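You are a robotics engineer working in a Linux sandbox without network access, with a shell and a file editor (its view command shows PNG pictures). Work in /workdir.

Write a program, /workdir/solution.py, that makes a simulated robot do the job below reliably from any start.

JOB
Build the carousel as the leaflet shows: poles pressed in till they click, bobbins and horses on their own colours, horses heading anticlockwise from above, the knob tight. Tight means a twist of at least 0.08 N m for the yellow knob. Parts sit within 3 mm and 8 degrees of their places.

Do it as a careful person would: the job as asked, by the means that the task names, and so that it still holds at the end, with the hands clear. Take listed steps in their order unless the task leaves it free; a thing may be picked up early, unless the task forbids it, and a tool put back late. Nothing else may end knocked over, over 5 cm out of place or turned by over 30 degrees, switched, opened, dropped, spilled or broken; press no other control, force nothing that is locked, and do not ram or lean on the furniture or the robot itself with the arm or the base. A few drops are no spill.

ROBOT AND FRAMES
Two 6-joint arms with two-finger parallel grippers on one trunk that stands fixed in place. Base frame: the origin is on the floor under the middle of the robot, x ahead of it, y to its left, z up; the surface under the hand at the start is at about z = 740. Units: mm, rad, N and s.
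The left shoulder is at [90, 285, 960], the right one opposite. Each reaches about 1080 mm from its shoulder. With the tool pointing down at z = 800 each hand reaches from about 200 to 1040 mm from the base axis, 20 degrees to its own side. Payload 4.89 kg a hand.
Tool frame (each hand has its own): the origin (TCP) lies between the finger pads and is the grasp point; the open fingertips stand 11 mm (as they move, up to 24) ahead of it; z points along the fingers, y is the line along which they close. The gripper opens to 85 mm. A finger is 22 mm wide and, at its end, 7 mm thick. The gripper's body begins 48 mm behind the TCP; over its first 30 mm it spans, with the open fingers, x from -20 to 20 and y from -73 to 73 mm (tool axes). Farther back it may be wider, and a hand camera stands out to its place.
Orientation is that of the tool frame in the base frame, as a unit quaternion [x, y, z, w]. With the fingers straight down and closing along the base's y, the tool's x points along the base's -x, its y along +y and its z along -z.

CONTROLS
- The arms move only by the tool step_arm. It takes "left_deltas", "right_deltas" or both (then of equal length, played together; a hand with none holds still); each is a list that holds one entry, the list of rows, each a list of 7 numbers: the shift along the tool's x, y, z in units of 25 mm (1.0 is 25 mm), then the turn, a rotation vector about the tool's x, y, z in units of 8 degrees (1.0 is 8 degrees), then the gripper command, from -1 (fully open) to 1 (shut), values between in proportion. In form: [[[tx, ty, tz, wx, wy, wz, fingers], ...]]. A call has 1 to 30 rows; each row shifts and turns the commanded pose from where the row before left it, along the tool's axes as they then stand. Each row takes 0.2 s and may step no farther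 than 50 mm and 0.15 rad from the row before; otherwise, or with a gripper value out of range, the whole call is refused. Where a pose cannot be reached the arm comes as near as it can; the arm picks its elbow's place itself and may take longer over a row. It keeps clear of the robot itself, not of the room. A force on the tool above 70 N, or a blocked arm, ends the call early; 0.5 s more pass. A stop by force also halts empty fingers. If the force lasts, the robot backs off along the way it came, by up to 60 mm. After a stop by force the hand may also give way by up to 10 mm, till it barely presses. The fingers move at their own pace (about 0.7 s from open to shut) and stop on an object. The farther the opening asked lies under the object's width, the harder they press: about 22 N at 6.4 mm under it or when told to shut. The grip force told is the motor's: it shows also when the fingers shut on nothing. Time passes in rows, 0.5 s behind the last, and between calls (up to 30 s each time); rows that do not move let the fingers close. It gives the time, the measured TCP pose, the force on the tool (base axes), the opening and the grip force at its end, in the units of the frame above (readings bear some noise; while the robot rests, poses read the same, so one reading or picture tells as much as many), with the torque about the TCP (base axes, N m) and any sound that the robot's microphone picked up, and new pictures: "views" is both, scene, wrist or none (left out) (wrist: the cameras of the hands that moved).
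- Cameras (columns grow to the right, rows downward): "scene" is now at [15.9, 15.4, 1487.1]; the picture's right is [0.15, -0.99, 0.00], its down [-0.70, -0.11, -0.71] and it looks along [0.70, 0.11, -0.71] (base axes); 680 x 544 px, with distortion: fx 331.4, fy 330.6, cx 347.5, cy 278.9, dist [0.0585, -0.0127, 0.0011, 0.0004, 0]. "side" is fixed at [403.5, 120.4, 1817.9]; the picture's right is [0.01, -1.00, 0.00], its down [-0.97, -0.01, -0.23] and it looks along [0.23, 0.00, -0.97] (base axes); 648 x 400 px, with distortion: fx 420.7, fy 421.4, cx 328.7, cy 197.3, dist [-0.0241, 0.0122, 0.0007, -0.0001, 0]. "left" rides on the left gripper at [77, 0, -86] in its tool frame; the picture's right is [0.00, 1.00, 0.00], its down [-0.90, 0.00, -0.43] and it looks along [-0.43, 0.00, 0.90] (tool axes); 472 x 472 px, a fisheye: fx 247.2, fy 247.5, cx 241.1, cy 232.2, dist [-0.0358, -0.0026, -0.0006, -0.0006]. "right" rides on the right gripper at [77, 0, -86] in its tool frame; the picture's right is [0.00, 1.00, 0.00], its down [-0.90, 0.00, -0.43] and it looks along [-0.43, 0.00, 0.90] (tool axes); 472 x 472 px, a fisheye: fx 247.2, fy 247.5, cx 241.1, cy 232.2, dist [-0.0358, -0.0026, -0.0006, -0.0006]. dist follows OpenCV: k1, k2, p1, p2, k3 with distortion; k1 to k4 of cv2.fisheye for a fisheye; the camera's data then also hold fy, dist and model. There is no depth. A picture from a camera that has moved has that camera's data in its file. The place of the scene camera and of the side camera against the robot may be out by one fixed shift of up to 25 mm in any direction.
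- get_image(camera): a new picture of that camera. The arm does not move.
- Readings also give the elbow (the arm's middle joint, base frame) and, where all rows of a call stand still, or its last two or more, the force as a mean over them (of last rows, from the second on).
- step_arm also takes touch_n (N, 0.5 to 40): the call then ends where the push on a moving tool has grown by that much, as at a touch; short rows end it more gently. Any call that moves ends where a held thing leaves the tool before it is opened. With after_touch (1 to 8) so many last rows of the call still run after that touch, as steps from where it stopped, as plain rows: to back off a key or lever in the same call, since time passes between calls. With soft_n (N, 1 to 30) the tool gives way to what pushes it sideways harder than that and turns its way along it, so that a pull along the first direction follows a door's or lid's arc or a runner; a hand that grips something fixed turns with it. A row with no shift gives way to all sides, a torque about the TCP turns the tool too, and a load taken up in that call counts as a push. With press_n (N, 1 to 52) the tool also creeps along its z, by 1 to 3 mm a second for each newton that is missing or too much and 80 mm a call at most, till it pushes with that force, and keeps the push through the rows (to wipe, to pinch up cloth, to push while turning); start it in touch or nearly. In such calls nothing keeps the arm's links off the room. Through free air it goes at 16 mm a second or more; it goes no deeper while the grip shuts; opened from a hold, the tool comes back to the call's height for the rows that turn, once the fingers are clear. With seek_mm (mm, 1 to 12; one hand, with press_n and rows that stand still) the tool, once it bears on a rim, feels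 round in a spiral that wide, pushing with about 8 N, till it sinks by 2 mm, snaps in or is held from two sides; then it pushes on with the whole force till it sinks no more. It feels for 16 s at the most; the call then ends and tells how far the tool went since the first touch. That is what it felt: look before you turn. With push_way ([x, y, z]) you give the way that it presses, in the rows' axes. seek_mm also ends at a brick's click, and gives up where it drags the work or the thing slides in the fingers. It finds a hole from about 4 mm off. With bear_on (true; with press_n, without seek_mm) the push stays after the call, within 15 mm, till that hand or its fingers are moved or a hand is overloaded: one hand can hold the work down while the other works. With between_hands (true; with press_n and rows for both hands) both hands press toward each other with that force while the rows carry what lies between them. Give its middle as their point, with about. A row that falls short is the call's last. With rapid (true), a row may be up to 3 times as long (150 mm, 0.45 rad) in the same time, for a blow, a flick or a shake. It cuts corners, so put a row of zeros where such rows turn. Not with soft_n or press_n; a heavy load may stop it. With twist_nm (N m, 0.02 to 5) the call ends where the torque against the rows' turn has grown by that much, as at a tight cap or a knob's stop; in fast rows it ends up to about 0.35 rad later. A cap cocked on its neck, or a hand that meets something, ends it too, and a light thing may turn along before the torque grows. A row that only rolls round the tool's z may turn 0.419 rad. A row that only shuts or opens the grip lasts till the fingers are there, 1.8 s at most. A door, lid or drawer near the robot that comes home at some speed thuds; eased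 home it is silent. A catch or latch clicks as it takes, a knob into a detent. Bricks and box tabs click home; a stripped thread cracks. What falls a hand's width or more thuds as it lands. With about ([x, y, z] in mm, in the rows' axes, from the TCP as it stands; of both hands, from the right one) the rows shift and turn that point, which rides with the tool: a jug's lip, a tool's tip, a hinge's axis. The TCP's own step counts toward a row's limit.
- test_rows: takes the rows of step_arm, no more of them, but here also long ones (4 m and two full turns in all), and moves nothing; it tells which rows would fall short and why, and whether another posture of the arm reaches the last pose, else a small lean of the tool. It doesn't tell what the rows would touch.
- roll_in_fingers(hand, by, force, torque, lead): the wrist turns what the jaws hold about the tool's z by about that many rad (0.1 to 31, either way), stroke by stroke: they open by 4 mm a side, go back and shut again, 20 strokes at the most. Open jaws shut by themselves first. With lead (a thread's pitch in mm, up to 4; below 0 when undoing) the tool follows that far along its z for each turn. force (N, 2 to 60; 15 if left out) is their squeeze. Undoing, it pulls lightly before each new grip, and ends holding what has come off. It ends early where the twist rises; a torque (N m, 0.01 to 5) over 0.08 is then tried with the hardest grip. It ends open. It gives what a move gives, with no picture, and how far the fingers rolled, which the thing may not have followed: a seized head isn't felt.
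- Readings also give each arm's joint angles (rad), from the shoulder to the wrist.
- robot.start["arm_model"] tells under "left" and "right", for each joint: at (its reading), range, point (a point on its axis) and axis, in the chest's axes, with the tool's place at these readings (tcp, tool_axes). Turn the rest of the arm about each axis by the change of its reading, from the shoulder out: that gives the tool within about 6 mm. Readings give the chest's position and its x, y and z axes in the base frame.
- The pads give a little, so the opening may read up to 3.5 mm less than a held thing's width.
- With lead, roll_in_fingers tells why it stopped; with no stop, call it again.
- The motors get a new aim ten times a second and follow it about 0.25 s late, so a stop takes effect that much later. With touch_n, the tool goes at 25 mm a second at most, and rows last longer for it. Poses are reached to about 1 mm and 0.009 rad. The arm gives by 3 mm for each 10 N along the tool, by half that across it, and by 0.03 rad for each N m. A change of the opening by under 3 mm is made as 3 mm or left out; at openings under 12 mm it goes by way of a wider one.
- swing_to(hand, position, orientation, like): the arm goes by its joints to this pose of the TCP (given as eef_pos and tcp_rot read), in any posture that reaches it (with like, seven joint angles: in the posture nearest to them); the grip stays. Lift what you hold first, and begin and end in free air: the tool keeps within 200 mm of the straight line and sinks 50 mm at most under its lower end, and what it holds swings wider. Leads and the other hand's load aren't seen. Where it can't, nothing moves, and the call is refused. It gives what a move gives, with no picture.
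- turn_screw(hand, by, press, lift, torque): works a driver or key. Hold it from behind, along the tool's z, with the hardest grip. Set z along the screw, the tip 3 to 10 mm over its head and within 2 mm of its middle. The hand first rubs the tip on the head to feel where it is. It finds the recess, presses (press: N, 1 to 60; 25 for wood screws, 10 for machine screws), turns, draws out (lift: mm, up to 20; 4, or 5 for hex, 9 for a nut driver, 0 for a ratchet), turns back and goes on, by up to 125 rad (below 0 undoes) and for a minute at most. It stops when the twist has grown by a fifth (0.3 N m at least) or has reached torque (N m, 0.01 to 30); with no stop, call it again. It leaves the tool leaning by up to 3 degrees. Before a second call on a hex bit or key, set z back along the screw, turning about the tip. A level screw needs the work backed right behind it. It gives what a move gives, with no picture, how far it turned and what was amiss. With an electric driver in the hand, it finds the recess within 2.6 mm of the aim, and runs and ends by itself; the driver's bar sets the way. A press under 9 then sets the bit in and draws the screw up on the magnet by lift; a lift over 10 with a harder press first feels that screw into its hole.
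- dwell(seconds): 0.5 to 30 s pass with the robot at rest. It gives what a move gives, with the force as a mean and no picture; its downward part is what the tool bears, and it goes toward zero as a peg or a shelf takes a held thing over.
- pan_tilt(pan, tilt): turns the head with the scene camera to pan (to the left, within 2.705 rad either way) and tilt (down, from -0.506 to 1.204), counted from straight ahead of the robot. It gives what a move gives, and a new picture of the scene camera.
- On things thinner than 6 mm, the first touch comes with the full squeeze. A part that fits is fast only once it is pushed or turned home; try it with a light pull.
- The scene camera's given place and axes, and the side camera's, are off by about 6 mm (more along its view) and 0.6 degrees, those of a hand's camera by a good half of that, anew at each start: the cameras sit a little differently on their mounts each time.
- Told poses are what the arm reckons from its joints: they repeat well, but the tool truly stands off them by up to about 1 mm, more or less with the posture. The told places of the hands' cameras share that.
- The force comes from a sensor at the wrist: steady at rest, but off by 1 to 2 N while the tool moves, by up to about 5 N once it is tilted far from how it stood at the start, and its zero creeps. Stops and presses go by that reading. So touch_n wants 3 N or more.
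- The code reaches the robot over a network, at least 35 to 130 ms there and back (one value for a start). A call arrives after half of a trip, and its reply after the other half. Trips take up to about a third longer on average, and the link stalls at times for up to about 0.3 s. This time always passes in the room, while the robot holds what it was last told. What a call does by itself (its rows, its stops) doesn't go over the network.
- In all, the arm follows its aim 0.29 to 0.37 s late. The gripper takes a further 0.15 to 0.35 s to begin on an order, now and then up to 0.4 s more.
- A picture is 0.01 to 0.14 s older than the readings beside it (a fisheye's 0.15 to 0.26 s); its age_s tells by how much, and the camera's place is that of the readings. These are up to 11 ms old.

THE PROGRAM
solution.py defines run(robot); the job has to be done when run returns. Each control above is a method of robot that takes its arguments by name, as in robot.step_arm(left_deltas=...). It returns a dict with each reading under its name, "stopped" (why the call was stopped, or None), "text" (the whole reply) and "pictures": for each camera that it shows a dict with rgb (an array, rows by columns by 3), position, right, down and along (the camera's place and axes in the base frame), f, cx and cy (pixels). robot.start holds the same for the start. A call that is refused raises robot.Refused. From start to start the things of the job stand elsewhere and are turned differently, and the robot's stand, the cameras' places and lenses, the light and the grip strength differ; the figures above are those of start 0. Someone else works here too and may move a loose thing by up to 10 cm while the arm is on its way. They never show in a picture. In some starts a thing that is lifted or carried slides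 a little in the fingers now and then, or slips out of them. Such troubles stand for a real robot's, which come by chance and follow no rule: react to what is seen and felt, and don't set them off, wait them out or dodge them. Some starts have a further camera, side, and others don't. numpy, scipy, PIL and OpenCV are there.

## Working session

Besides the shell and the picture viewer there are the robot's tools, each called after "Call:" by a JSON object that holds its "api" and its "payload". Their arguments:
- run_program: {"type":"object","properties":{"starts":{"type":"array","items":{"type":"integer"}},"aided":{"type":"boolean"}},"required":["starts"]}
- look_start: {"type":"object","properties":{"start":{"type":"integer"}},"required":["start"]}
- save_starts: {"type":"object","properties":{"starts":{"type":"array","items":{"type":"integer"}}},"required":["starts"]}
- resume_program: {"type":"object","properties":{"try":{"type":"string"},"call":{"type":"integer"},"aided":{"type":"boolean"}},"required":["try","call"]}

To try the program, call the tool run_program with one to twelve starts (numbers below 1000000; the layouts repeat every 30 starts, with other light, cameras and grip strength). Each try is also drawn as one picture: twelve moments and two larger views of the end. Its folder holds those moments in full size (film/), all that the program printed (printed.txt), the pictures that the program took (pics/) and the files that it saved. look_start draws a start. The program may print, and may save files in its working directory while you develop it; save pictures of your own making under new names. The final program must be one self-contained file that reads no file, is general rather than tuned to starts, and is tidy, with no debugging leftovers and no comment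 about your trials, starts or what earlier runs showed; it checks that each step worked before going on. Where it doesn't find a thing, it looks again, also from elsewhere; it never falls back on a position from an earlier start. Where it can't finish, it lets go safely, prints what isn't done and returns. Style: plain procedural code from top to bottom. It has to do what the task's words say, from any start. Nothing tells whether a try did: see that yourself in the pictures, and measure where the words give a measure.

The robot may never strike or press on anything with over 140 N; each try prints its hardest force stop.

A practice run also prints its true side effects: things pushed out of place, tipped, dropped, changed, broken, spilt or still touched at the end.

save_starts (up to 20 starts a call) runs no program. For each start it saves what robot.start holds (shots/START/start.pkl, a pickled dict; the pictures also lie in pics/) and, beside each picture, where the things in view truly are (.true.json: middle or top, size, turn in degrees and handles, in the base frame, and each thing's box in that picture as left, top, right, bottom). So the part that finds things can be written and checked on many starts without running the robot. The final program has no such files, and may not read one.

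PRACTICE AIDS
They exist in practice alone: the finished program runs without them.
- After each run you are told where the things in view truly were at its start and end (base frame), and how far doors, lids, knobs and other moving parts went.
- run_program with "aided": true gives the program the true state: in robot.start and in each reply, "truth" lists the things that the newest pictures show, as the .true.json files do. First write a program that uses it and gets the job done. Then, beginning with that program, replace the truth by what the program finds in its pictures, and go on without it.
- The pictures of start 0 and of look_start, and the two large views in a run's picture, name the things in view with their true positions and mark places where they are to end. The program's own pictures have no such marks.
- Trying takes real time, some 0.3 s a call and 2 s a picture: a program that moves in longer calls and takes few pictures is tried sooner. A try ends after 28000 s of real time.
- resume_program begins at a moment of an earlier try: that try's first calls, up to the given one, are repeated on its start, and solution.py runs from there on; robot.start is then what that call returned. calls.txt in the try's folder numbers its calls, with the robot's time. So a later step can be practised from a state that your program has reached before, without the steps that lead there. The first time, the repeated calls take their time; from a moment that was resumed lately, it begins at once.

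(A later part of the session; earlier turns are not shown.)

View /workdir/v.png

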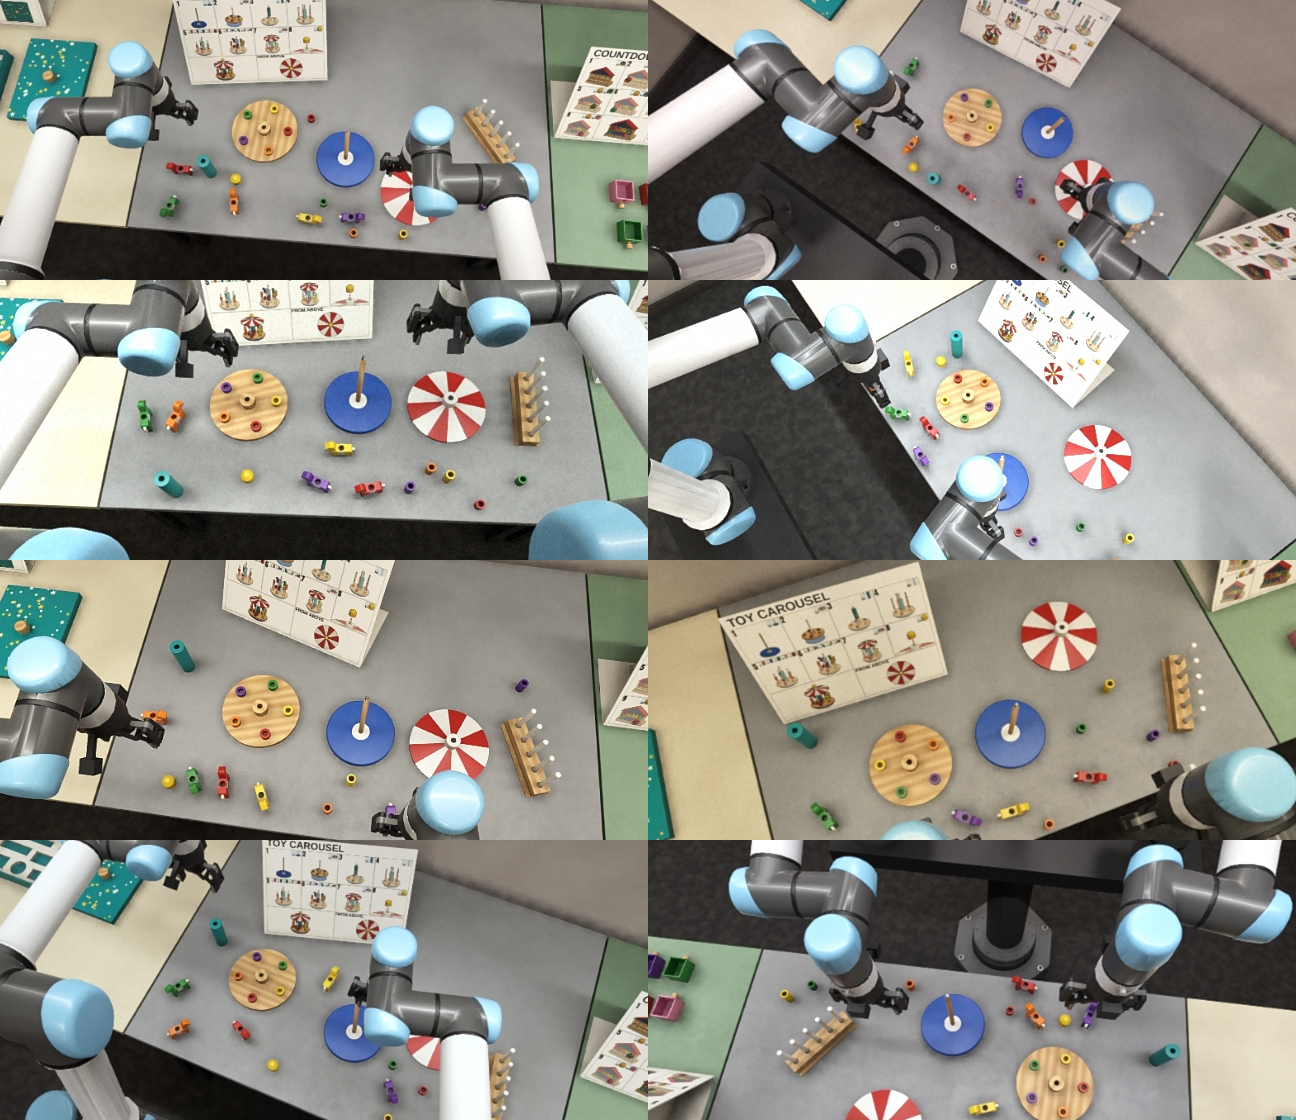

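View /workdir/v2.png

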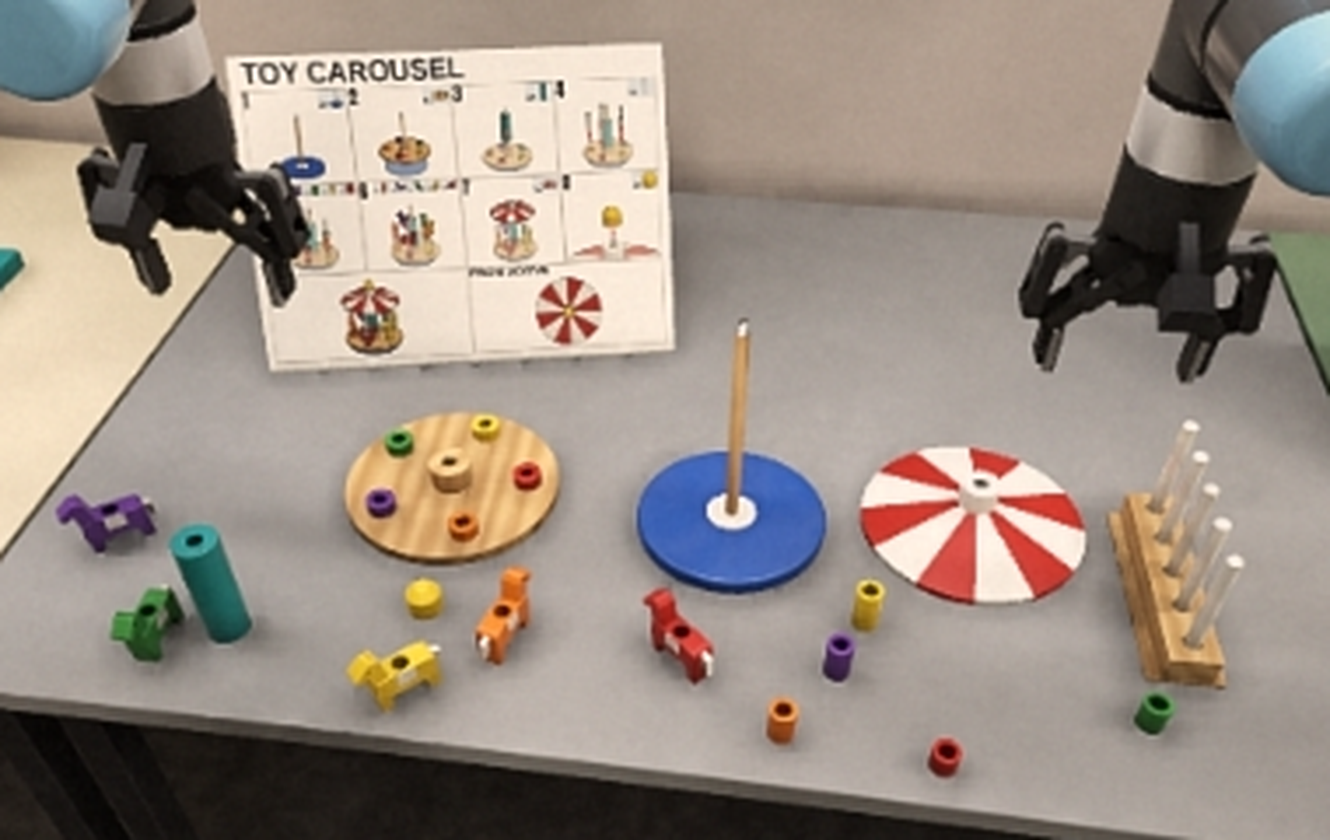

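```bash
cd /workdir; mkdir -p dev; cat > dev/x0.py <<'E'
import numpy as np, cv2, time, os, pickle
from scipy.spatial.transform import Rotation as Rot
DOWN=np.diag([-1.,1,-1])
S={}
def Rz(a): return Rot.from_rotvec([0,0,a]).as_matrix()
def Ry(a): return Rot.from_rotvec([0,a,0]).as_matrix()
def ori(yaw,tilt=0): return Rz(np.radians(yaw))@Ry(-np.radians(tilt))@DOWN
def pose(h): 
    r=S['r']; return np.array(r[h+'_eef_pos'],float),Rot.from_quat(r[h+'_tcp_rot']).as_matrix()
def move(h,p,R,g=-1,step=45,**kw):
    robot=S['robot']
    p0,R0=pose(h); p=np.array(p,float)
    w=Rot.from_matrix(R0.T@R).as_rotvec()
    n=int(max(1,np.ceil(np.linalg.norm(p-p0)/step),np.ceil(np.linalg.norm(w)/0.14)))
    rows=[]
    for i in range(n):
        Ri=R0@Rot.from_rotvec(w*i/n).as_matrix()
        rows.append([*(Ri.T@(p-p0)/n/25),*(np.degrees(w/n)/8),g])
    for i in range(0,n,30):
        t=time.time()
        S['r']=robot.step_arm(**{h+'_deltas':[np.array(rows[i:i+30]).tolist()]},**kw)
    q,Q=pose(h)
    print(h,np.round(p,1),'err',np.round(q-p,1),round(np.degrees(Rot.from_matrix(Q.T@R).magnitude()),2),'t',S['r']['time_s'],'F',S['r'][h+'_ft_force'],'w',S['r'][h+'_width'],S['r']['stopped'],'real %.1f'%(time.time()-t))
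    return S['r']
def snap(h):
    t=time.time()
    r=S['robot'].get_image(camera=h); S['r']=r
    S.setdefault('log',[]).append(r)
    return r
def campose(c,R): return np.array(c)-R@np.array([77,0,-86.])
E
cat > dev/e1.py <<'E'
def run(robot):
    S['robot']=robot; S['r']=robot.start
    print(os.getcwd(), os.path.exists('/workdir/dev'))
    move('left',[800,290,1000],ori(10,40)); snap('left')
    move('left',[900,310,930],ori(10,40)); snap('left'); r=snap('scene'); snap('side')
    print(r['text'][:1500]); print(r.keys())
    move('left',[755,301,860],ori(0,0)); snap('left')
    move('left',[720,301,830],ori(0,40)); snap('left')
    move('left',[620,230,870],ori(0,0)); snap('left')
    move('left',[620,230,1050],ori(0,0))
    move('left',[650,400,1050],ori(0,0))
    move('right',[777,-174,880],ori(0,0)); snap('right')
    move('right',[777,-174,950],ori(0,0))
    move('right',[676,-330,930],ori(-90,0)); snap('right')
    move('right',[676,-270,900],ori(-90,10)); snap('right')
    move('right',[676,-270,1050],ori(0,0))
    move('right',[744,40,1050],ori(0,0))
    move('right',[744,40,990],ori(0,0)); snap('right')
    move('right',[744,40,1050],ori(0,0))
    move('right',[500,0,1100],ori(90,65)); snap('scene'); snap('side')
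    move('right',[500,0,1100],ori(90,65),g=0.6);move('right',[500,0,1100],ori(90,90),g=0.6); snap('scene'); snap('side'); snap('right')
    pickle.dump(S['log'],open('log.pkl','wb'))
E
cat dev/x0.py dev/e1.py > solution.py
```

```text
(no output)
```

Call:
{"api": "run_program", "payload": {"starts": [0], "aided": true}}

```text
start 0: the program crashed; ended at 2 s after 2 calls; force stops 0; side effects: none; picture: runs/004_start0/film.png
truly, at the start (base frame, mm): carousel foot middle [744.0, 40.0, 853.0], turned -94.0 degrees; carousel turntable middle [755.0, 301.0, 758.0], turned 6.0 degrees; centre column middle [567.0, 440.0, 792.0], turned -18.0 degrees; red bobbin middle [515.0, -142.0, 750.0], turned -115.0 degrees; red horse middle [588.0, 67.0, 769.0], turned 50.0 degrees; yellow bobbin middle [647.0, -82.0, 761.0], turned 49.0 degrees; yellow horse middle [523.0, 278.0, 769.0], turned 134.0 degrees; green bobbin middle [577.0, -299.0, 753.0], turned -141.0 degrees; green horse middle [545.0, 490.0, 769.0], turned -179.0 degrees; purple bobbin middle [592.0, -60.0, 758.0], turned -175.0 degrees; purple horse middle [651.0, 575.0, 769.0], turned 129.0 degrees; orange bobbin middle [526.0, -20.0, 755.0], turned -177.0 degrees; orange horse middle [588.0, 210.0, 769.0], turned -16.0 degrees; striped canopy middle [777.0, -174.0, 766.0], turned 89.0 degrees; white pole middle [638.0, -332.0, 805.0], turned -88.0 degrees; white pole middle [676.0, -330.0, 805.0], turned -88.0 degrees
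truly, at the end (base frame, mm): carousel foot middle [744.0, 40.0, 853.0], turned -94.0 degrees; carousel turntable middle [755.0, 301.0, 758.0], turned 6.0 degrees; centre column middle [567.0, 440.0, 792.0], turned -18.0 degrees; red bobbin middle [515.0, -142.0, 750.0], turned -115.0 degrees; red horse middle [588.0, 67.0, 769.0], turned 50.0 degrees; yellow bobbin middle [647.0, -82.0, 761.0], turned 49.0 degrees; yellow horse middle [523.0, 278.0, 769.0], turned 134.0 degrees; green bobbin middle [577.0, -299.0, 753.0], turned -141.0 degrees; green horse middle [545.0, 490.0, 769.0], turned -179.0 degrees; purple bobbin middle [592.0, -60.0, 758.0], turned -175.0 degrees; purple horse middle [651.0, 575.0, 769.0], turned 129.0 degrees; orange bobbin middle [526.0, -20.0, 755.0], turned -177.0 degrees; orange horse middle [588.0, 210.0, 769.0], turned -16.0 degrees; striped canopy middle [777.0, -174.0, 766.0], turned 89.0 degrees; white pole middle [638.0, -332.0, 805.0], turned -88.0 degrees; white pole middle [676.0, -330.0, 805.0], turned -88.0 degrees
/workdir/runs/004_start0 True
left [ 800.  290. 1000.] err [-0.5 -0.1  0.8] 0.08 t 2.0 F [-0.3, 0.3, -1.4] w 85.2 None real 0.9
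Traceback (most recent call last):
  File "solution.py", line 35, in run
    move('left',[900,310,930],ori(10,40)); snap('left'); r=snap('scene'); snap('side')
    ~~~~^^^^^^^^^^^^^^^^^^^^^^^^^^^^^^^^^
  File "solution.py", line 12, in move
    p0,R0=pose(h); p=np.array(p,float)
          ~~~~^^^
  File "solution.py", line 9, in pose
    r=S['r']; return np.array(r[h+'_eef_pos'],float),Rot.from_quat(r[h+'_tcp_rot']).as_matrix()
                              ~^^^^^^^^^^^^^^
KeyError: 'left_eef_pos'
```

```bash
cd /workdir; sed -i "s/r=S\['robot'\].get_image(camera=h); S\['r'\]=r/r=S['robot'].get_image(camera=h); r['state']={k:v for k,v in S['r'].items() if k not in ('pictures','truth')}/" dev/x0.py; cat dev/x0.py dev/e1.py > solution.py
```

```text
(no output)
```

Call:
{"api": "run_program", "payload": {"starts": [0], "aided": true}}

```text
start 0: the program ran to its end; ended at 39 s after 34 calls; force stops 0; side effects: none; picture: runs/005_start0/film.png
truly, at the start (base frame, mm): carousel foot middle [744.0, 40.0, 853.0], turned -94.0 degrees; carousel turntable middle [755.0, 301.0, 758.0], turned 6.0 degrees; centre column middle [567.0, 440.0, 792.0], turned -18.0 degrees; red bobbin middle [515.0, -142.0, 750.0], turned -115.0 degrees; red horse middle [588.0, 67.0, 769.0], turned 50.0 degrees; yellow bobbin middle [647.0, -82.0, 761.0], turned 49.0 degrees; yellow horse middle [523.0, 278.0, 769.0], turned 134.0 degrees; green bobbin middle [577.0, -299.0, 753.0], turned -141.0 degrees; green horse middle [545.0, 490.0, 769.0], turned -179.0 degrees; purple bobbin middle [592.0, -60.0, 758.0], turned -175.0 degrees; purple horse middle [651.0, 575.0, 769.0], turned 129.0 degrees; orange bobbin middle [526.0, -20.0, 755.0], turned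 -177.0 degrees; orange horse middle [588.0, 210.0, 769.0], turned -16.0 degrees; striped canopy middle [777.0, -174.0, 766.0], turned 89.0 degrees; white pole middle [638.0, -332.0, 805.0], turned -88.0 degrees; white pole middle [676.0, -330.0, 805.0], turned -88.0 degrees
truly, at the end (base frame, mm): carousel foot middle [744.0, 40.0, 853.0], turned -94.0 degrees; carousel turntable middle [755.0, 301.0, 758.0], turned 6.0 degrees; centre column middle [567.0, 440.0, 792.0], turned -18.0 degrees; red bobbin middle [515.0, -142.0, 750.0], turned -115.0 degrees; red horse middle [588.0, 67.0, 769.0], turned 50.0 degrees; yellow bobbin middle [647.0, -82.0, 761.0], turned 49.0 degrees; yellow horse middle [523.0, 278.0, 769.0], turned 134.0 degrees; green bobbin middle [577.0, -299.0, 753.0], turned -141.0 degrees; green horse middle [545.0, 490.0, 769.0], turned -179.0 degrees; purple bobbin middle [592.0, -60.0, 758.0], turned -175.0 degrees; purple horse middle [651.0, 575.0, 769.0], turned 129.0 degrees; orange bobbin middle [526.0, -20.0, 755.0], turned -177.0 degrees; orange horse middle [588.0, 210.0, 769.0], turned -16.0 degrees; striped canopy middle [777.0, -174.0, 766.0], turned 89.0 degrees; white pole middle [638.0, -332.0, 805.0], turned -88.0 degrees; white pole middle [676.0, -330.0, 805.0], turned -88.0 degrees
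/workdir/runs/005_start0 True
left [ 800.  290. 1000.] err [-0.5 -0.1  0.8] 0.08 t 2.0 F [-0.3, 0.3, -1.4] w 85.2 None real 0.9
left [900. 310. 930.] err [-0.1  0.3 -0.1] 0.22 t 3.6 F [-0.5, 0.1, -1.2] w 85.2 None real 0.6
taken
dict_keys(['stopped', 'text', 'taken', 'truth', 'pictures', 'state'])
left [755. 301. 860.] err [ 0.8 -0.4 -0.5] 0.36 t 6.2 F [-0.4, 0.4, -0.5] w 85.2 None real 0.8
left [720. 301. 830.] err [ 0.1  0.7 -0.2] 0.34 t 8.1 F [0.6, 0.4, -1.1] w 85.2 None real 0.8
left [620. 230. 870.] err [ 0.  -1.2 -0.5] 0.73 t 10.1 F [0.1, 0.4, -0.7] w 85.2 None real 0.8
left [ 620.  230. 1050.] err [ 0.2  1.7 -1. ] 0.47 t 12.2 F [-0.6, -0.1, -0.6] w 85.2 None real 0.7
left [ 650.  400. 1050.] err [ 0.   0.5 -0.1] 0.23 t 13.8 F [-0.1, -0.2, -0.4] w 85.2 None real 0.7
right [ 777. -174.  880.] err [ 0.4 -0.2  0.3] 0.16 t 15.4 F [0.0, -0.2, -0.2] w 85.2 None real 0.6
right [ 777. -174.  950.] err [-0.2 -0.4 -0.5] 0.0 t 16.9 F [-0.8, -0.2, -0.2] w 85.2 None real 0.5
right [ 676. -330.  930.] err [0.1 0.3 0.1] 0.36 t 20.1 F [-0.6, 0.1, -0.1] w 85.2 None real 1.2
right [ 676. -270.  900.] err [-0.2 -0.3 -0.6] 0.18 t 21.5 F [0.0, -0.7, 0.5] w 85.2 None real 0.5
right [ 676. -270. 1050.] err [ 0.3  0.4 -0.2] 0.28 t 25.0 F [-0.6, 0.0, -0.2] w 85.2 None real 1.3
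right [ 744.   40. 1050.] err [-0.1 -0.3  0.5] 0.28 t 27.5 F [-0.6, 0.3, -0.4] w 85.2 None real 1.2
right [744.  40. 990.] err [0.8 0.9 0.4] 0.43 t 28.7 F [-0.4, 0.0, -0.5] w 85.2 None real 1.0
right [ 744.   40. 1050.] err [-0.4 -0.5 -0.3] 0.16 t 30.2 F [-0.8, 0.4, -0.6] w 85.2 None real 0.5
right [ 500.    0. 1100.] err [ 0.7 -0.7  0.7] 0.16 t 34.0 F [-3.1, 2.5, -2.3] w 85.2 None real 1.6
right [ 500.    0. 1100.] err [-0.2  0.1 -0.4] 0.34 t 36.2 F [-3.6, 2.2, -1.9] w 16.4 None real 0.7
right [ 500.    0. 1100.] err [-0.7  0.5  0.4] 0.38 t 38.1 F [-4.1, 2.7, -2.5] w 16.4 None real 0.8
```

```bash
cd /workdir; ls runs/005_start0 runs/005_start0/pics | tr '\n' ' '; head -5 runs/005_start0/calls.txt | cut -c1-200; cat > mos.py <<'E'
import sys
from PIL import Image, ImageDraw
# mos.py out cols scale files...
out,cols,k=sys.argv[1],int(sys.argv[2]),float(sys.argv[3])
ims=[]
for f in sys.argv[4:]:
    f,*c=f.split(':')
    im=Image.open(f).convert('RGB')
    if c: im=im.crop(tuple(map(int,c[0].split(','))))
    im=im.resize((int(im.width*k),int(im.height*k)),Image.LANCZOS)
    ImageDraw.Draw(im).text((2,2),f.split('/')[-1],fill=(255,0,255)); ims.append(im)
w=max(i.width for i in ims);h=max(i.height for i in ims)
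W=Image.new('RGB',(w*cols,h*((len(ims)+cols-1)//cols)))
for i,m in enumerate(ims): W.paste(m,((i%cols)*w,(i//cols)*h))
W.save(out)
E
```

```text
runs/005_start0: calls.txt film film.png log.pkl pics printed.txt solution.py  runs/005_start0/pics: 000_left.json 000_left.png 000_right.json 000_right.png 000_scene.json 000_scene.png 000_side.json 000_side.png 002_left.json 002_left.png 004_left.json 004_left.png 005_scene.json 005_scene.png 006_side.json 006_side.png 008_left.json 008_left.png 010_left.json 010_left.png 013_left.json 013_left.png 018_right.json 018_right.png 021_right.json 021_right.png 024_right.json 024_right.png 029_right.json 029_right.png 033_scene.json 033_scene.png 034_side.json 034_side.png 037_scene.json 037_scene.png 038_side.json 038_side.png 039_right.json 039_right.png 1 2.0 s step_arm
2 2.2 s get_image
3 3.6 s step_arm
4 3.8 s get_image
5 3.9 s get_image
```

```bash
cd /workdir; P=runs/005_start0/pics; python3 mos.py v.png 2 1.6 $P/002_left.png $P/004_left.png $P/008_left.png $P/010_left.png; python3 mos.py v2.png 3 1 $P/013_left.png $P/018_right.png $P/021_right.png $P/024_right.png $P/029_right.png $P/039_right.png
```

```text
(no output)
```

View /workdir/v.png

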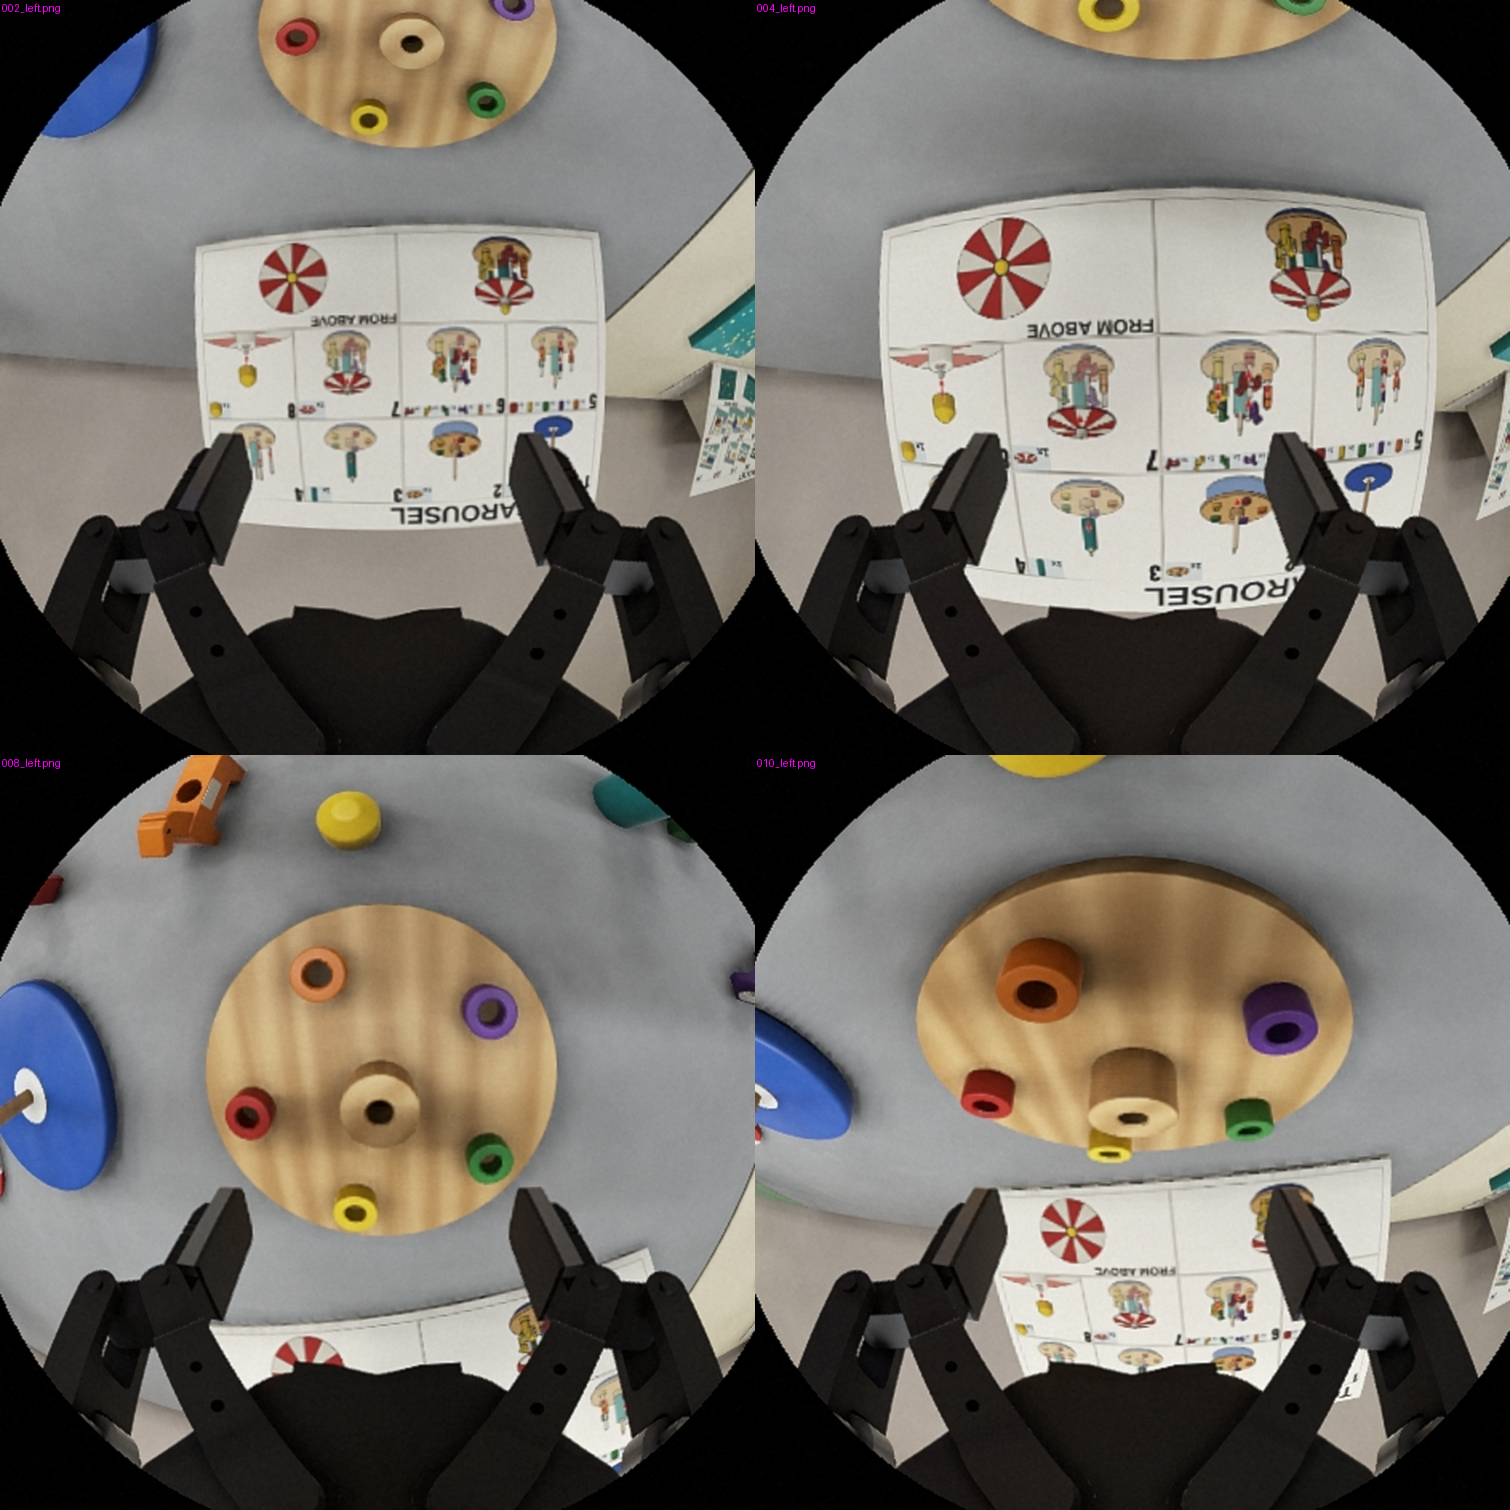

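View /workdir/v2.png

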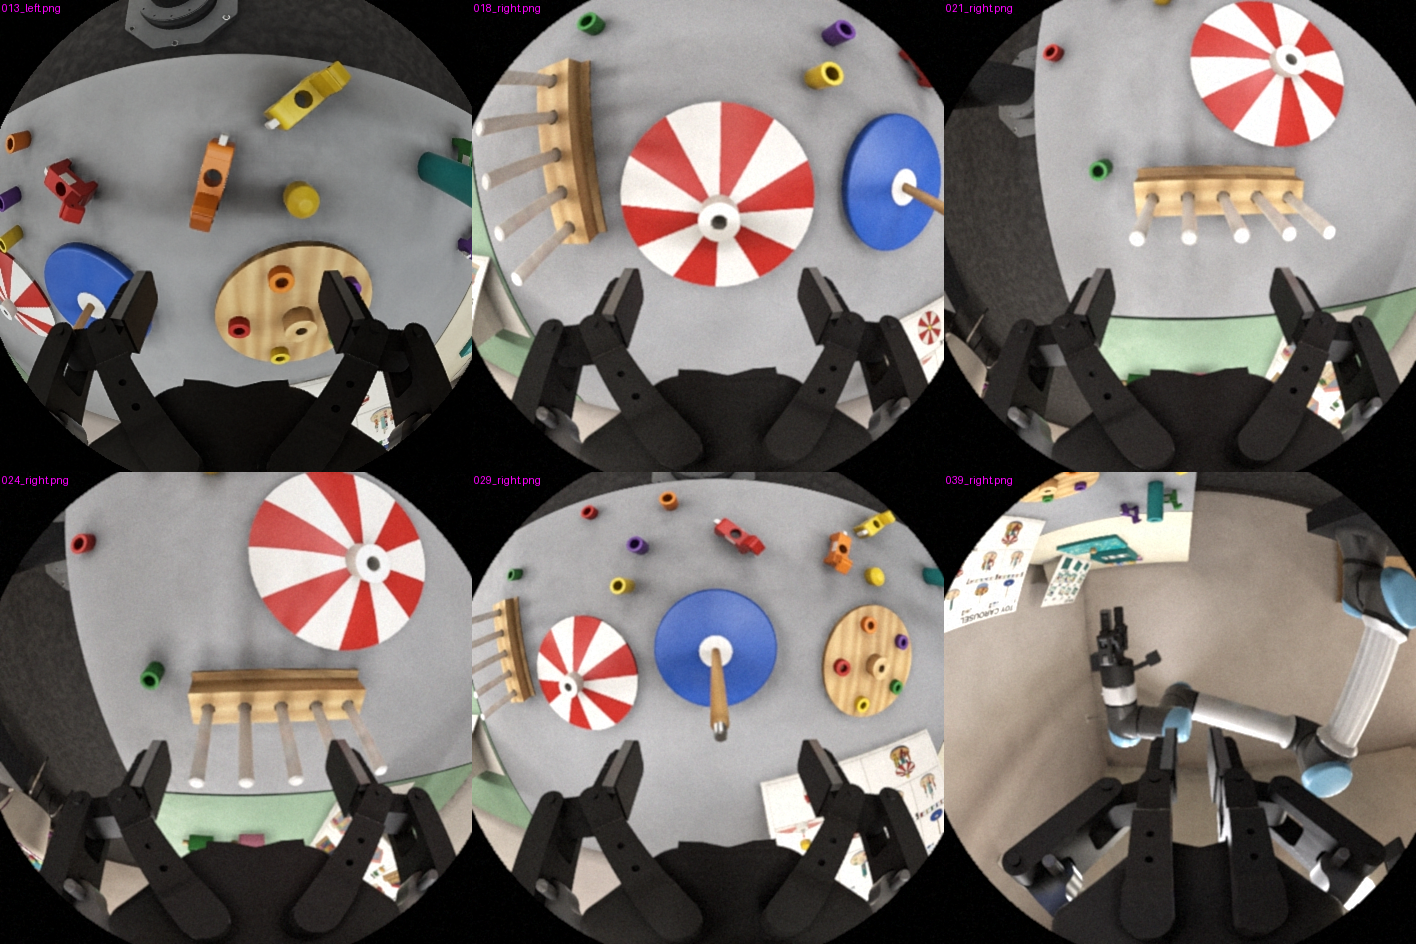

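```bash
cd /workdir; cat > geo.py <<'E'
import numpy as np, cv2, json, pickle
from PIL import Image, ImageDraw
def load(f):
    c=json.load(open(f+'.json')); c={k:(np.array(v) if isinstance(v,list) else v) for k,v in c.items()}
    c['rgb']=np.array(Image.open(f+'.png').convert('RGB')); return c
def project(c,P):
    M=np.array([c['right'],c['down'],c['along']])
    q=(np.asarray(P,float)-c['position'])@M.T
    k=c['dist']
    if c['model']=='fisheye':
        r=np.hypot(q[...,0],q[...,1])+1e-9; t=np.arctan2(r,q[...,2]); t2=t*t
        d=t*(1+t2*(k[0]+t2*(k[1]+t2*(k[2]+t2*k[3]))))/r
        x,y=q[...,0]*d,q[...,1]*d
    else:
        a,b=q[...,0]/q[...,2],q[...,1]/q[...,2]; r2=a*a+b*b
        d=1+r2*(k[0]+r2*(k[1]+r2*k[4]))
        x=a*d+2*k[2]*a*b+k[3]*(r2+2*a*a); y=b*d+k[2]*(r2+2*b*b)+2*k[3]*a*b
    return np.stack([c['f']*x+c['cx'],c['fy']*y+c['cy']],-1)
def ray(c,uv):
    uv=np.asarray(uv,float); K=np.array([[c['f'],0,c['cx']],[0,c['fy'],c['cy']],[0,0,1]])
    f=cv2.fisheye.undistortPoints if c['model']=='fisheye' else cv2.undistortPoints
    p=f(uv.reshape(-1,1,2),K,np.array(c['dist'],float)).reshape(-1,2)
    d=np.c_[p,np.ones(len(p))]@np.array([c['right'],c['down'],c['along']])
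    d/=np.linalg.norm(d,axis=1)[:,None]
    return d.reshape(uv.shape[:-1]+(3,))
def tri(obs):
    A=np.zeros((3,3));b=np.zeros(3)
    for c,uv in obs:
        d=ray(c,uv);M=np.eye(3)-np.outer(d,d);A+=M;b+=M@c['position']
    return np.linalg.solve(A,b)
def onz(c,uv,z):
    d=ray(c,uv); return c['position']+d*((z-c['position'][2])/d[...,2:3])
def ortho(c,o,eu,ev,ur,vr,k=6,grid=10):
    u=np.arange(ur[0],ur[1],1/k);v=np.arange(vr[1],vr[0],-1/k)
    P=np.array(o,float)+u[None,:,None]*np.array(eu,float)+v[:,None,None]*np.array(ev,float)
    m=project(c,P).astype(np.float32)
    im=Image.fromarray(cv2.remap(c['rgb'],m[...,0],m[...,1],cv2.INTER_CUBIC))
    if grid:
        D=ImageDraw.Draw(im,'RGBA')
        for a in range(int(np.ceil(ur[0]/grid))*grid,int(ur[1]),grid):
            x=(a-ur[0])*k; D.line([x,0,x,im.height],fill=(0,255,255,70)); D.text((x+1,0),str(a),fill=(255,0,255))
        for a in range(int(np.ceil(vr[0]/grid))*grid,int(vr[1]),grid):
            y=(vr[1]-a)*k; D.line([0,y,im.width,y],fill=(0,255,255,70)); D.text((0,y-10),str(a),fill=(255,0,255))
    return im
def tile(ims,cols,out='v.png'):
    ims=[Image.fromarray(i) if isinstance(i,np.ndarray) else i for i in ims]
    w=max(i.width for i in ims);h=max(i.height for i in ims)
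    W=Image.new('RGB',(w*cols,h*((len(ims)+cols-1)//cols)))
    for i,m in enumerate(ims): W.paste(m,((i%cols)*w,(i//cols)*h))
    W.save(out)
E
python3 - <<'E'
import sys; sys.path.insert(0,'/workdir')
from geo import *
np.set_printoptions(precision=1,suppress=True)
P='/workdir/runs/005_start0/pics/'
a=load(P+'002_left');b=load(P+'004_left')
for u,v in [((196,247),(882-755,231)),((599,231),(1426-755,211)),((398,324),(1158-755,337)),((403,419),(1161-755,472))]:
    print(tri([(a,np.array(u)/1.6),(b,np.array(v)/1.6)]))
c=load(P+'008_left');d=load(P+'013_left')
print('knob',tri([(c,np.array((346,806-755))/1.6),(d,(303,201))]))
e=load(P+'021_right');f=load(P+'018_right')
for u,v in zip([(1137,238),(1188,237),(1241,235),(1289,233),(1328,232)],[None,(481,128),(486,183),(499,234),(516,278)]):
    print(onz(e,(u[0]-944,u[1]),866))
E
```

```text
[994.  120.  745.1]
[893.7 527.7 744.7]
[955.4 328.  847.9]
[1049.6  350.8  898. ]
knob [604.9 281.9 763.4]
[ 643.3 -328.6  866. ]
[ 678.6 -327.8  866. ]
[ 715.5 -326.4  866. ]
[ 752.2 -325.   866. ]
[ 787.7 -324.3  866. ]
```

```bash
cd /workdir; python3 - <<'E'
import sys; sys.path.insert(0,'/workdir')
from geo import *
np.set_printoptions(precision=1,suppress=True)
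P='/workdir/runs/005_start0/pics/'
a=load(P+'000_scene');b=load(P+'002_left');s=load(P+'000_side')
print(tri([(a,(160+662/3.5,130+43/3.5)),(b,(222/1.6,520/1.6))]))
print(tri([(a,(160+675/3.5,130+348/3.5)),(b,(196/1.6,247/1.6))]))
print(tri([(a,(160+470/3.5,130+267/3.5)),(b,(398/1.6,324/1.6))]))
print(tri([(a,(160+462/3.5,130+180/3.5)),(b,(403/1.6,419/1.6))]))
E
```

```text
[1122.   171.5 1011.4]
[956.3 138.6 781.1]
[867.3 309.6 910.4]
[1019.7  351.7  911.2]
```

```bash
cd /workdir; sed -i "s/^    print(h,np.round(p,1)/    if np.linalg.norm(q-p)>3 or S['r']['stopped']: print(h,np.round(p,1)/" dev/x0.py; cat > dev/e2.py <<'E'
def view(h,T,yaw,tilt,d,up=12):
    R=ori(yaw,tilt); a=np.radians(25.5-up)
    c=np.array(T)-R@np.array([-np.sin(a),0,np.cos(a)])*d
    p=campose(c,R)
    p0,R0=pose(h)
    z=max(p0[2],p[2],1010 if np.linalg.norm(p-p0)>60 or Rot.from_matrix(R0.T@R).magnitude()>.3 else 0)
    move(h,[p0[0],p0[1],z],R0); move(h,[p[0],p[1],z],R); move(h,p,R); S['r']=S['robot'].dwell(seconds=0.5); snap(h)
def run(robot):
    S['robot']=robot; S['r']=robot.start
    move('right',[600,-450,1050],ori(0,0))
    e=np.array([-0.24,0.97,0]); C=np.array([1022,344,900])
    view('left',C+e*90,14,39,170,0); view('left',C-e*90,14,39,170,0)
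    for yaw,tilt in [(0,0),(-90,0),(90,0),(160,0),(-90,45),(0,45)]:
        view('left',[755,301,760],yaw,tilt,200)
    view('left',[588,210,770],-16,-13,175)
    view('left',[588,210,770],-106,0,175)
    view('left',[523,278,770],44,55,170,0)
    view('left',[523,278,770],-46,50,180,0)
    view('left',[605,282,760],0,40,170,0)
    view('left',[567,440,800],0,30,190,0)
    view('left',[744,40,950],-60,85,160,25)
    view('left',[744,40,760],-60,40,250,20)
    move('left',[600,250,1050],ori(-90,30))
    R=ori(-90,64.5); move('left',campose([600,130,1200],R),R)
    for yaw,g in [(0,-1),(90,-1),(90,0),(90,0.55),(90,1)]:
        move('right',[600,-120,1120],ori(yaw,0),g); S['r']=robot.dwell(seconds=1.5); snap('left'); snap('right')
    move('left',[600,450,1050],ori(0,0))
    for yaw,tilt in [(0,0),(90,0),(-90,0),(0,50)]:
        view('right',[777,-174,770],yaw,tilt,200,5)
    view('right',[714,-328,810],0,50,260,5)
    view('right',[714,-328,810],-90,50,200,5)
    view('right',[714,-328,866],-90,-13,150)
    view('right',[526,-20,760],0,50,160,0)
    view('right',[526,-20,771],0,-13,150)
    view('right',[744,40,965],0,-13,130)
    pickle.dump(S['log'],open('log.pkl','wb'))
E
cat dev/x0.py dev/e2.py > solution.py
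```

```text
(no output)
```

Call:
{"api": "run_program", "payload": {"starts": [0], "aided": true}}

```text
start 0: the program ran to its end; ended at 195 s after 154 calls; force stops 0; side effects: none; picture: runs/006_start0/film.png
truly, at the start (base frame, mm): carousel foot middle [744.0, 40.0, 853.0], turned -94.0 degrees; carousel turntable middle [755.0, 301.0, 758.0], turned 6.0 degrees; centre column middle [567.0, 440.0, 792.0], turned -18.0 degrees; red bobbin middle [515.0, -142.0, 750.0], turned -115.0 degrees; red horse middle [588.0, 67.0, 769.0], turned 50.0 degrees; yellow bobbin middle [647.0, -82.0, 761.0], turned 49.0 degrees; yellow horse middle [523.0, 278.0, 769.0], turned 134.0 degrees; green bobbin middle [577.0, -299.0, 753.0], turned -141.0 degrees; green horse middle [545.0, 490.0, 769.0], turned -179.0 degrees; purple bobbin middle [592.0, -60.0, 758.0], turned -175.0 degrees; purple horse middle [651.0, 575.0, 769.0], turned 129.0 degrees; orange bobbin middle [526.0, -20.0, 755.0], turned -177.0 degrees; orange horse middle [588.0, 210.0, 769.0], turned -16.0 degrees; striped canopy middle [777.0, -174.0, 766.0], turned 89.0 degrees; white pole middle [638.0, -332.0, 805.0], turned -88.0 degrees; white pole middle [676.0, -330.0, 805.0], turned -88.0 degrees
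truly, at the end (base frame, mm): carousel foot middle [832.0, 18.0, 853.0], turned -95.0 degrees; carousel turntable middle [755.0, 301.0, 758.0], turned 6.0 degrees; centre column middle [567.0, 440.0, 792.0], turned -18.0 degrees; red bobbin middle [515.0, -142.0, 750.0], turned -115.0 degrees; red horse middle [588.0, 67.0, 769.0], turned 50.0 degrees; yellow bobbin middle [647.0, -82.0, 761.0], turned 49.0 degrees; yellow horse middle [523.0, 278.0, 769.0], turned 134.0 degrees; green bobbin middle [577.0, -299.0, 753.0], turned -141.0 degrees; green horse middle [545.0, 490.0, 769.0], turned -179.0 degrees; purple bobbin middle [592.0, -60.0, 758.0], turned -175.0 degrees; purple horse middle [651.0, 575.0, 769.0], turned 129.0 degrees; orange bobbin middle [526.0, -20.0, 755.0], turned -177.0 degrees; orange horse middle [588.0, 210.0, 769.0], turned -16.0 degrees; striped canopy middle [777.0, -174.0, 766.0], turned 89.0 degrees; white pole middle [638.0, -332.0, 805.0], turned -88.0 degrees; white pole middle [676.0, -330.0, 805.0], turned -88.0 degrees
] w 85.2 None real 0.7
left [755.  356.3 858.1] err [-22.6 -32.6 150.3] 90.92 t 51.0 F [-0.2, 0.0, -0.8] w 85.2 None real 0.8
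left [ 699.7  301.  1010. ] err [32.3 23.9  0.3] 174.31 t 54.4 F [-1.2, -0.2, -0.2] w 85.2 None real 0.5
left [699.7 301.  858.1] err [ 32.1  24.9 151.4] 174.03 t 55.4 F [-0.9, -0.2, -0.5] w 85.2 None real 0.5
left [ 640.1  195.1 1010. ] err [ 91.5 131.7  -0.5] 162.73 t 58.8 F [-0.5, -0.5, -0.7] w 85.2 None real 0.5
left [640.1 195.1 843.9] err [ 91.5 131.6 165.7] 162.73 t 59.9 F [-0.6, -0.4, -0.9] w 85.2 None real 0.5
left [ 578.   175.3 1010. ] err [152.1 151.1  -0.6] 72.26 t 63.2 F [-0.6, -0.5, -0.7] w 85.2 None real 0.4
left [578.  175.3 854.2] err [150.2 151.9 154.3] 71.85 t 64.3 F [-0.2, 0.2, -0.3] w 85.2 None real 0.4
right [ 777. -181. 1010.] err [-0.3  7.3 -0.2] 85.76 t 161.7 F [0.4, -0.4, -0.2] w 85.2 None real 2.3
right [ 777.  -181.   871.3] err [ -0.6   8.4 137.3] 85.87 t 162.8 F [-0.1, -0.3, 0.0] w 85.2 None real 0.6
right [ 703.8 -174.  1010. ] err [72.6  2.6 -0.2] 175.35 t 166.2 F [-0.1, -0.2, -0.1] w 85.2 None real 1.1
right [ 703.8 -174.   840.5] err [ 71.5   3.6 168.4] 174.6 t 167.2 F [0.0, -1.0, 0.4] w 85.2 None real 1.2
right [ 584.3 -328.  1010. ] err [ 1.899e+02  1.584e+02 -1.000e-01] 174.41 t 170.6 F [-0.6, -0.7, 0.0] w 85.2 None real 0.7
right [ 584.3 -328.   900.5] err [188.  158.4 108.9] 173.75 t 171.6 F [-0.3, -0.8, 0.2] w 85.2 None real 1.0
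right [ 714.  -254.8 1010. ] err [57.8 86.2  0.2] 94.06 t 175.0 F [-0.2, -0.7, 0.2] w 85.2 None real 0.9
right [ 714.  -254.8  880.5] err [ 57.3  86.  128.6] 93.23 t 176.1 F [-0.4, -1.0, -0.1] w 85.2 None real 1.0
right [ 714.  -382.4 1010. ] err [ 56.4 213.4   0. ] 85.43 t 179.5 F [0.0, -0.9, 0.2] w 85.2 None real 0.4
right [ 714.  -382.4  914.9] err [ 56.5 213.4  95. ] 85.43 t 180.5 F [-0.1, -0.6, 0.1] w 85.2 None real 0.4
right [ 486.5  -20.  1010. ] err [ 281.9 -146.5   -0.4] 172.2 t 183.8 F [-0.2, -0.8, 0.1] w 85.2 None real 0.5
right [486.5 -20.  803.8] err [ 279.3 -145.2  204.7] 171.54 t 184.9 F [0.0, -0.7, 0.2] w 85.2 None real 0.5
right [ 580.4  -20.  1010. ] err [ 185.3 -144.1   -0.4] 173.9 t 188.4 F [0.3, -0.8, 0.0] w 85.2 None real 0.5
right [580.4 -20.  819.9] err [ 184.2 -142.8  188.8] 173.9 t 189.4 F [0.0, -0.7, 0.0] w 85.2 None real 0.5
right [ 798.5   40.  1010. ] err [ -33.8 -202.     0.3] 173.9 t 193.0 F [0.3, -0.4, -0.1] w 85.2 None real 1.4
right [798.5  40.  993.9] err [ -33.8 -200.    16.5] 173.49 t 194.1 F [0.2, -0.4, 0.2] w 85.2 None real 0.7
```

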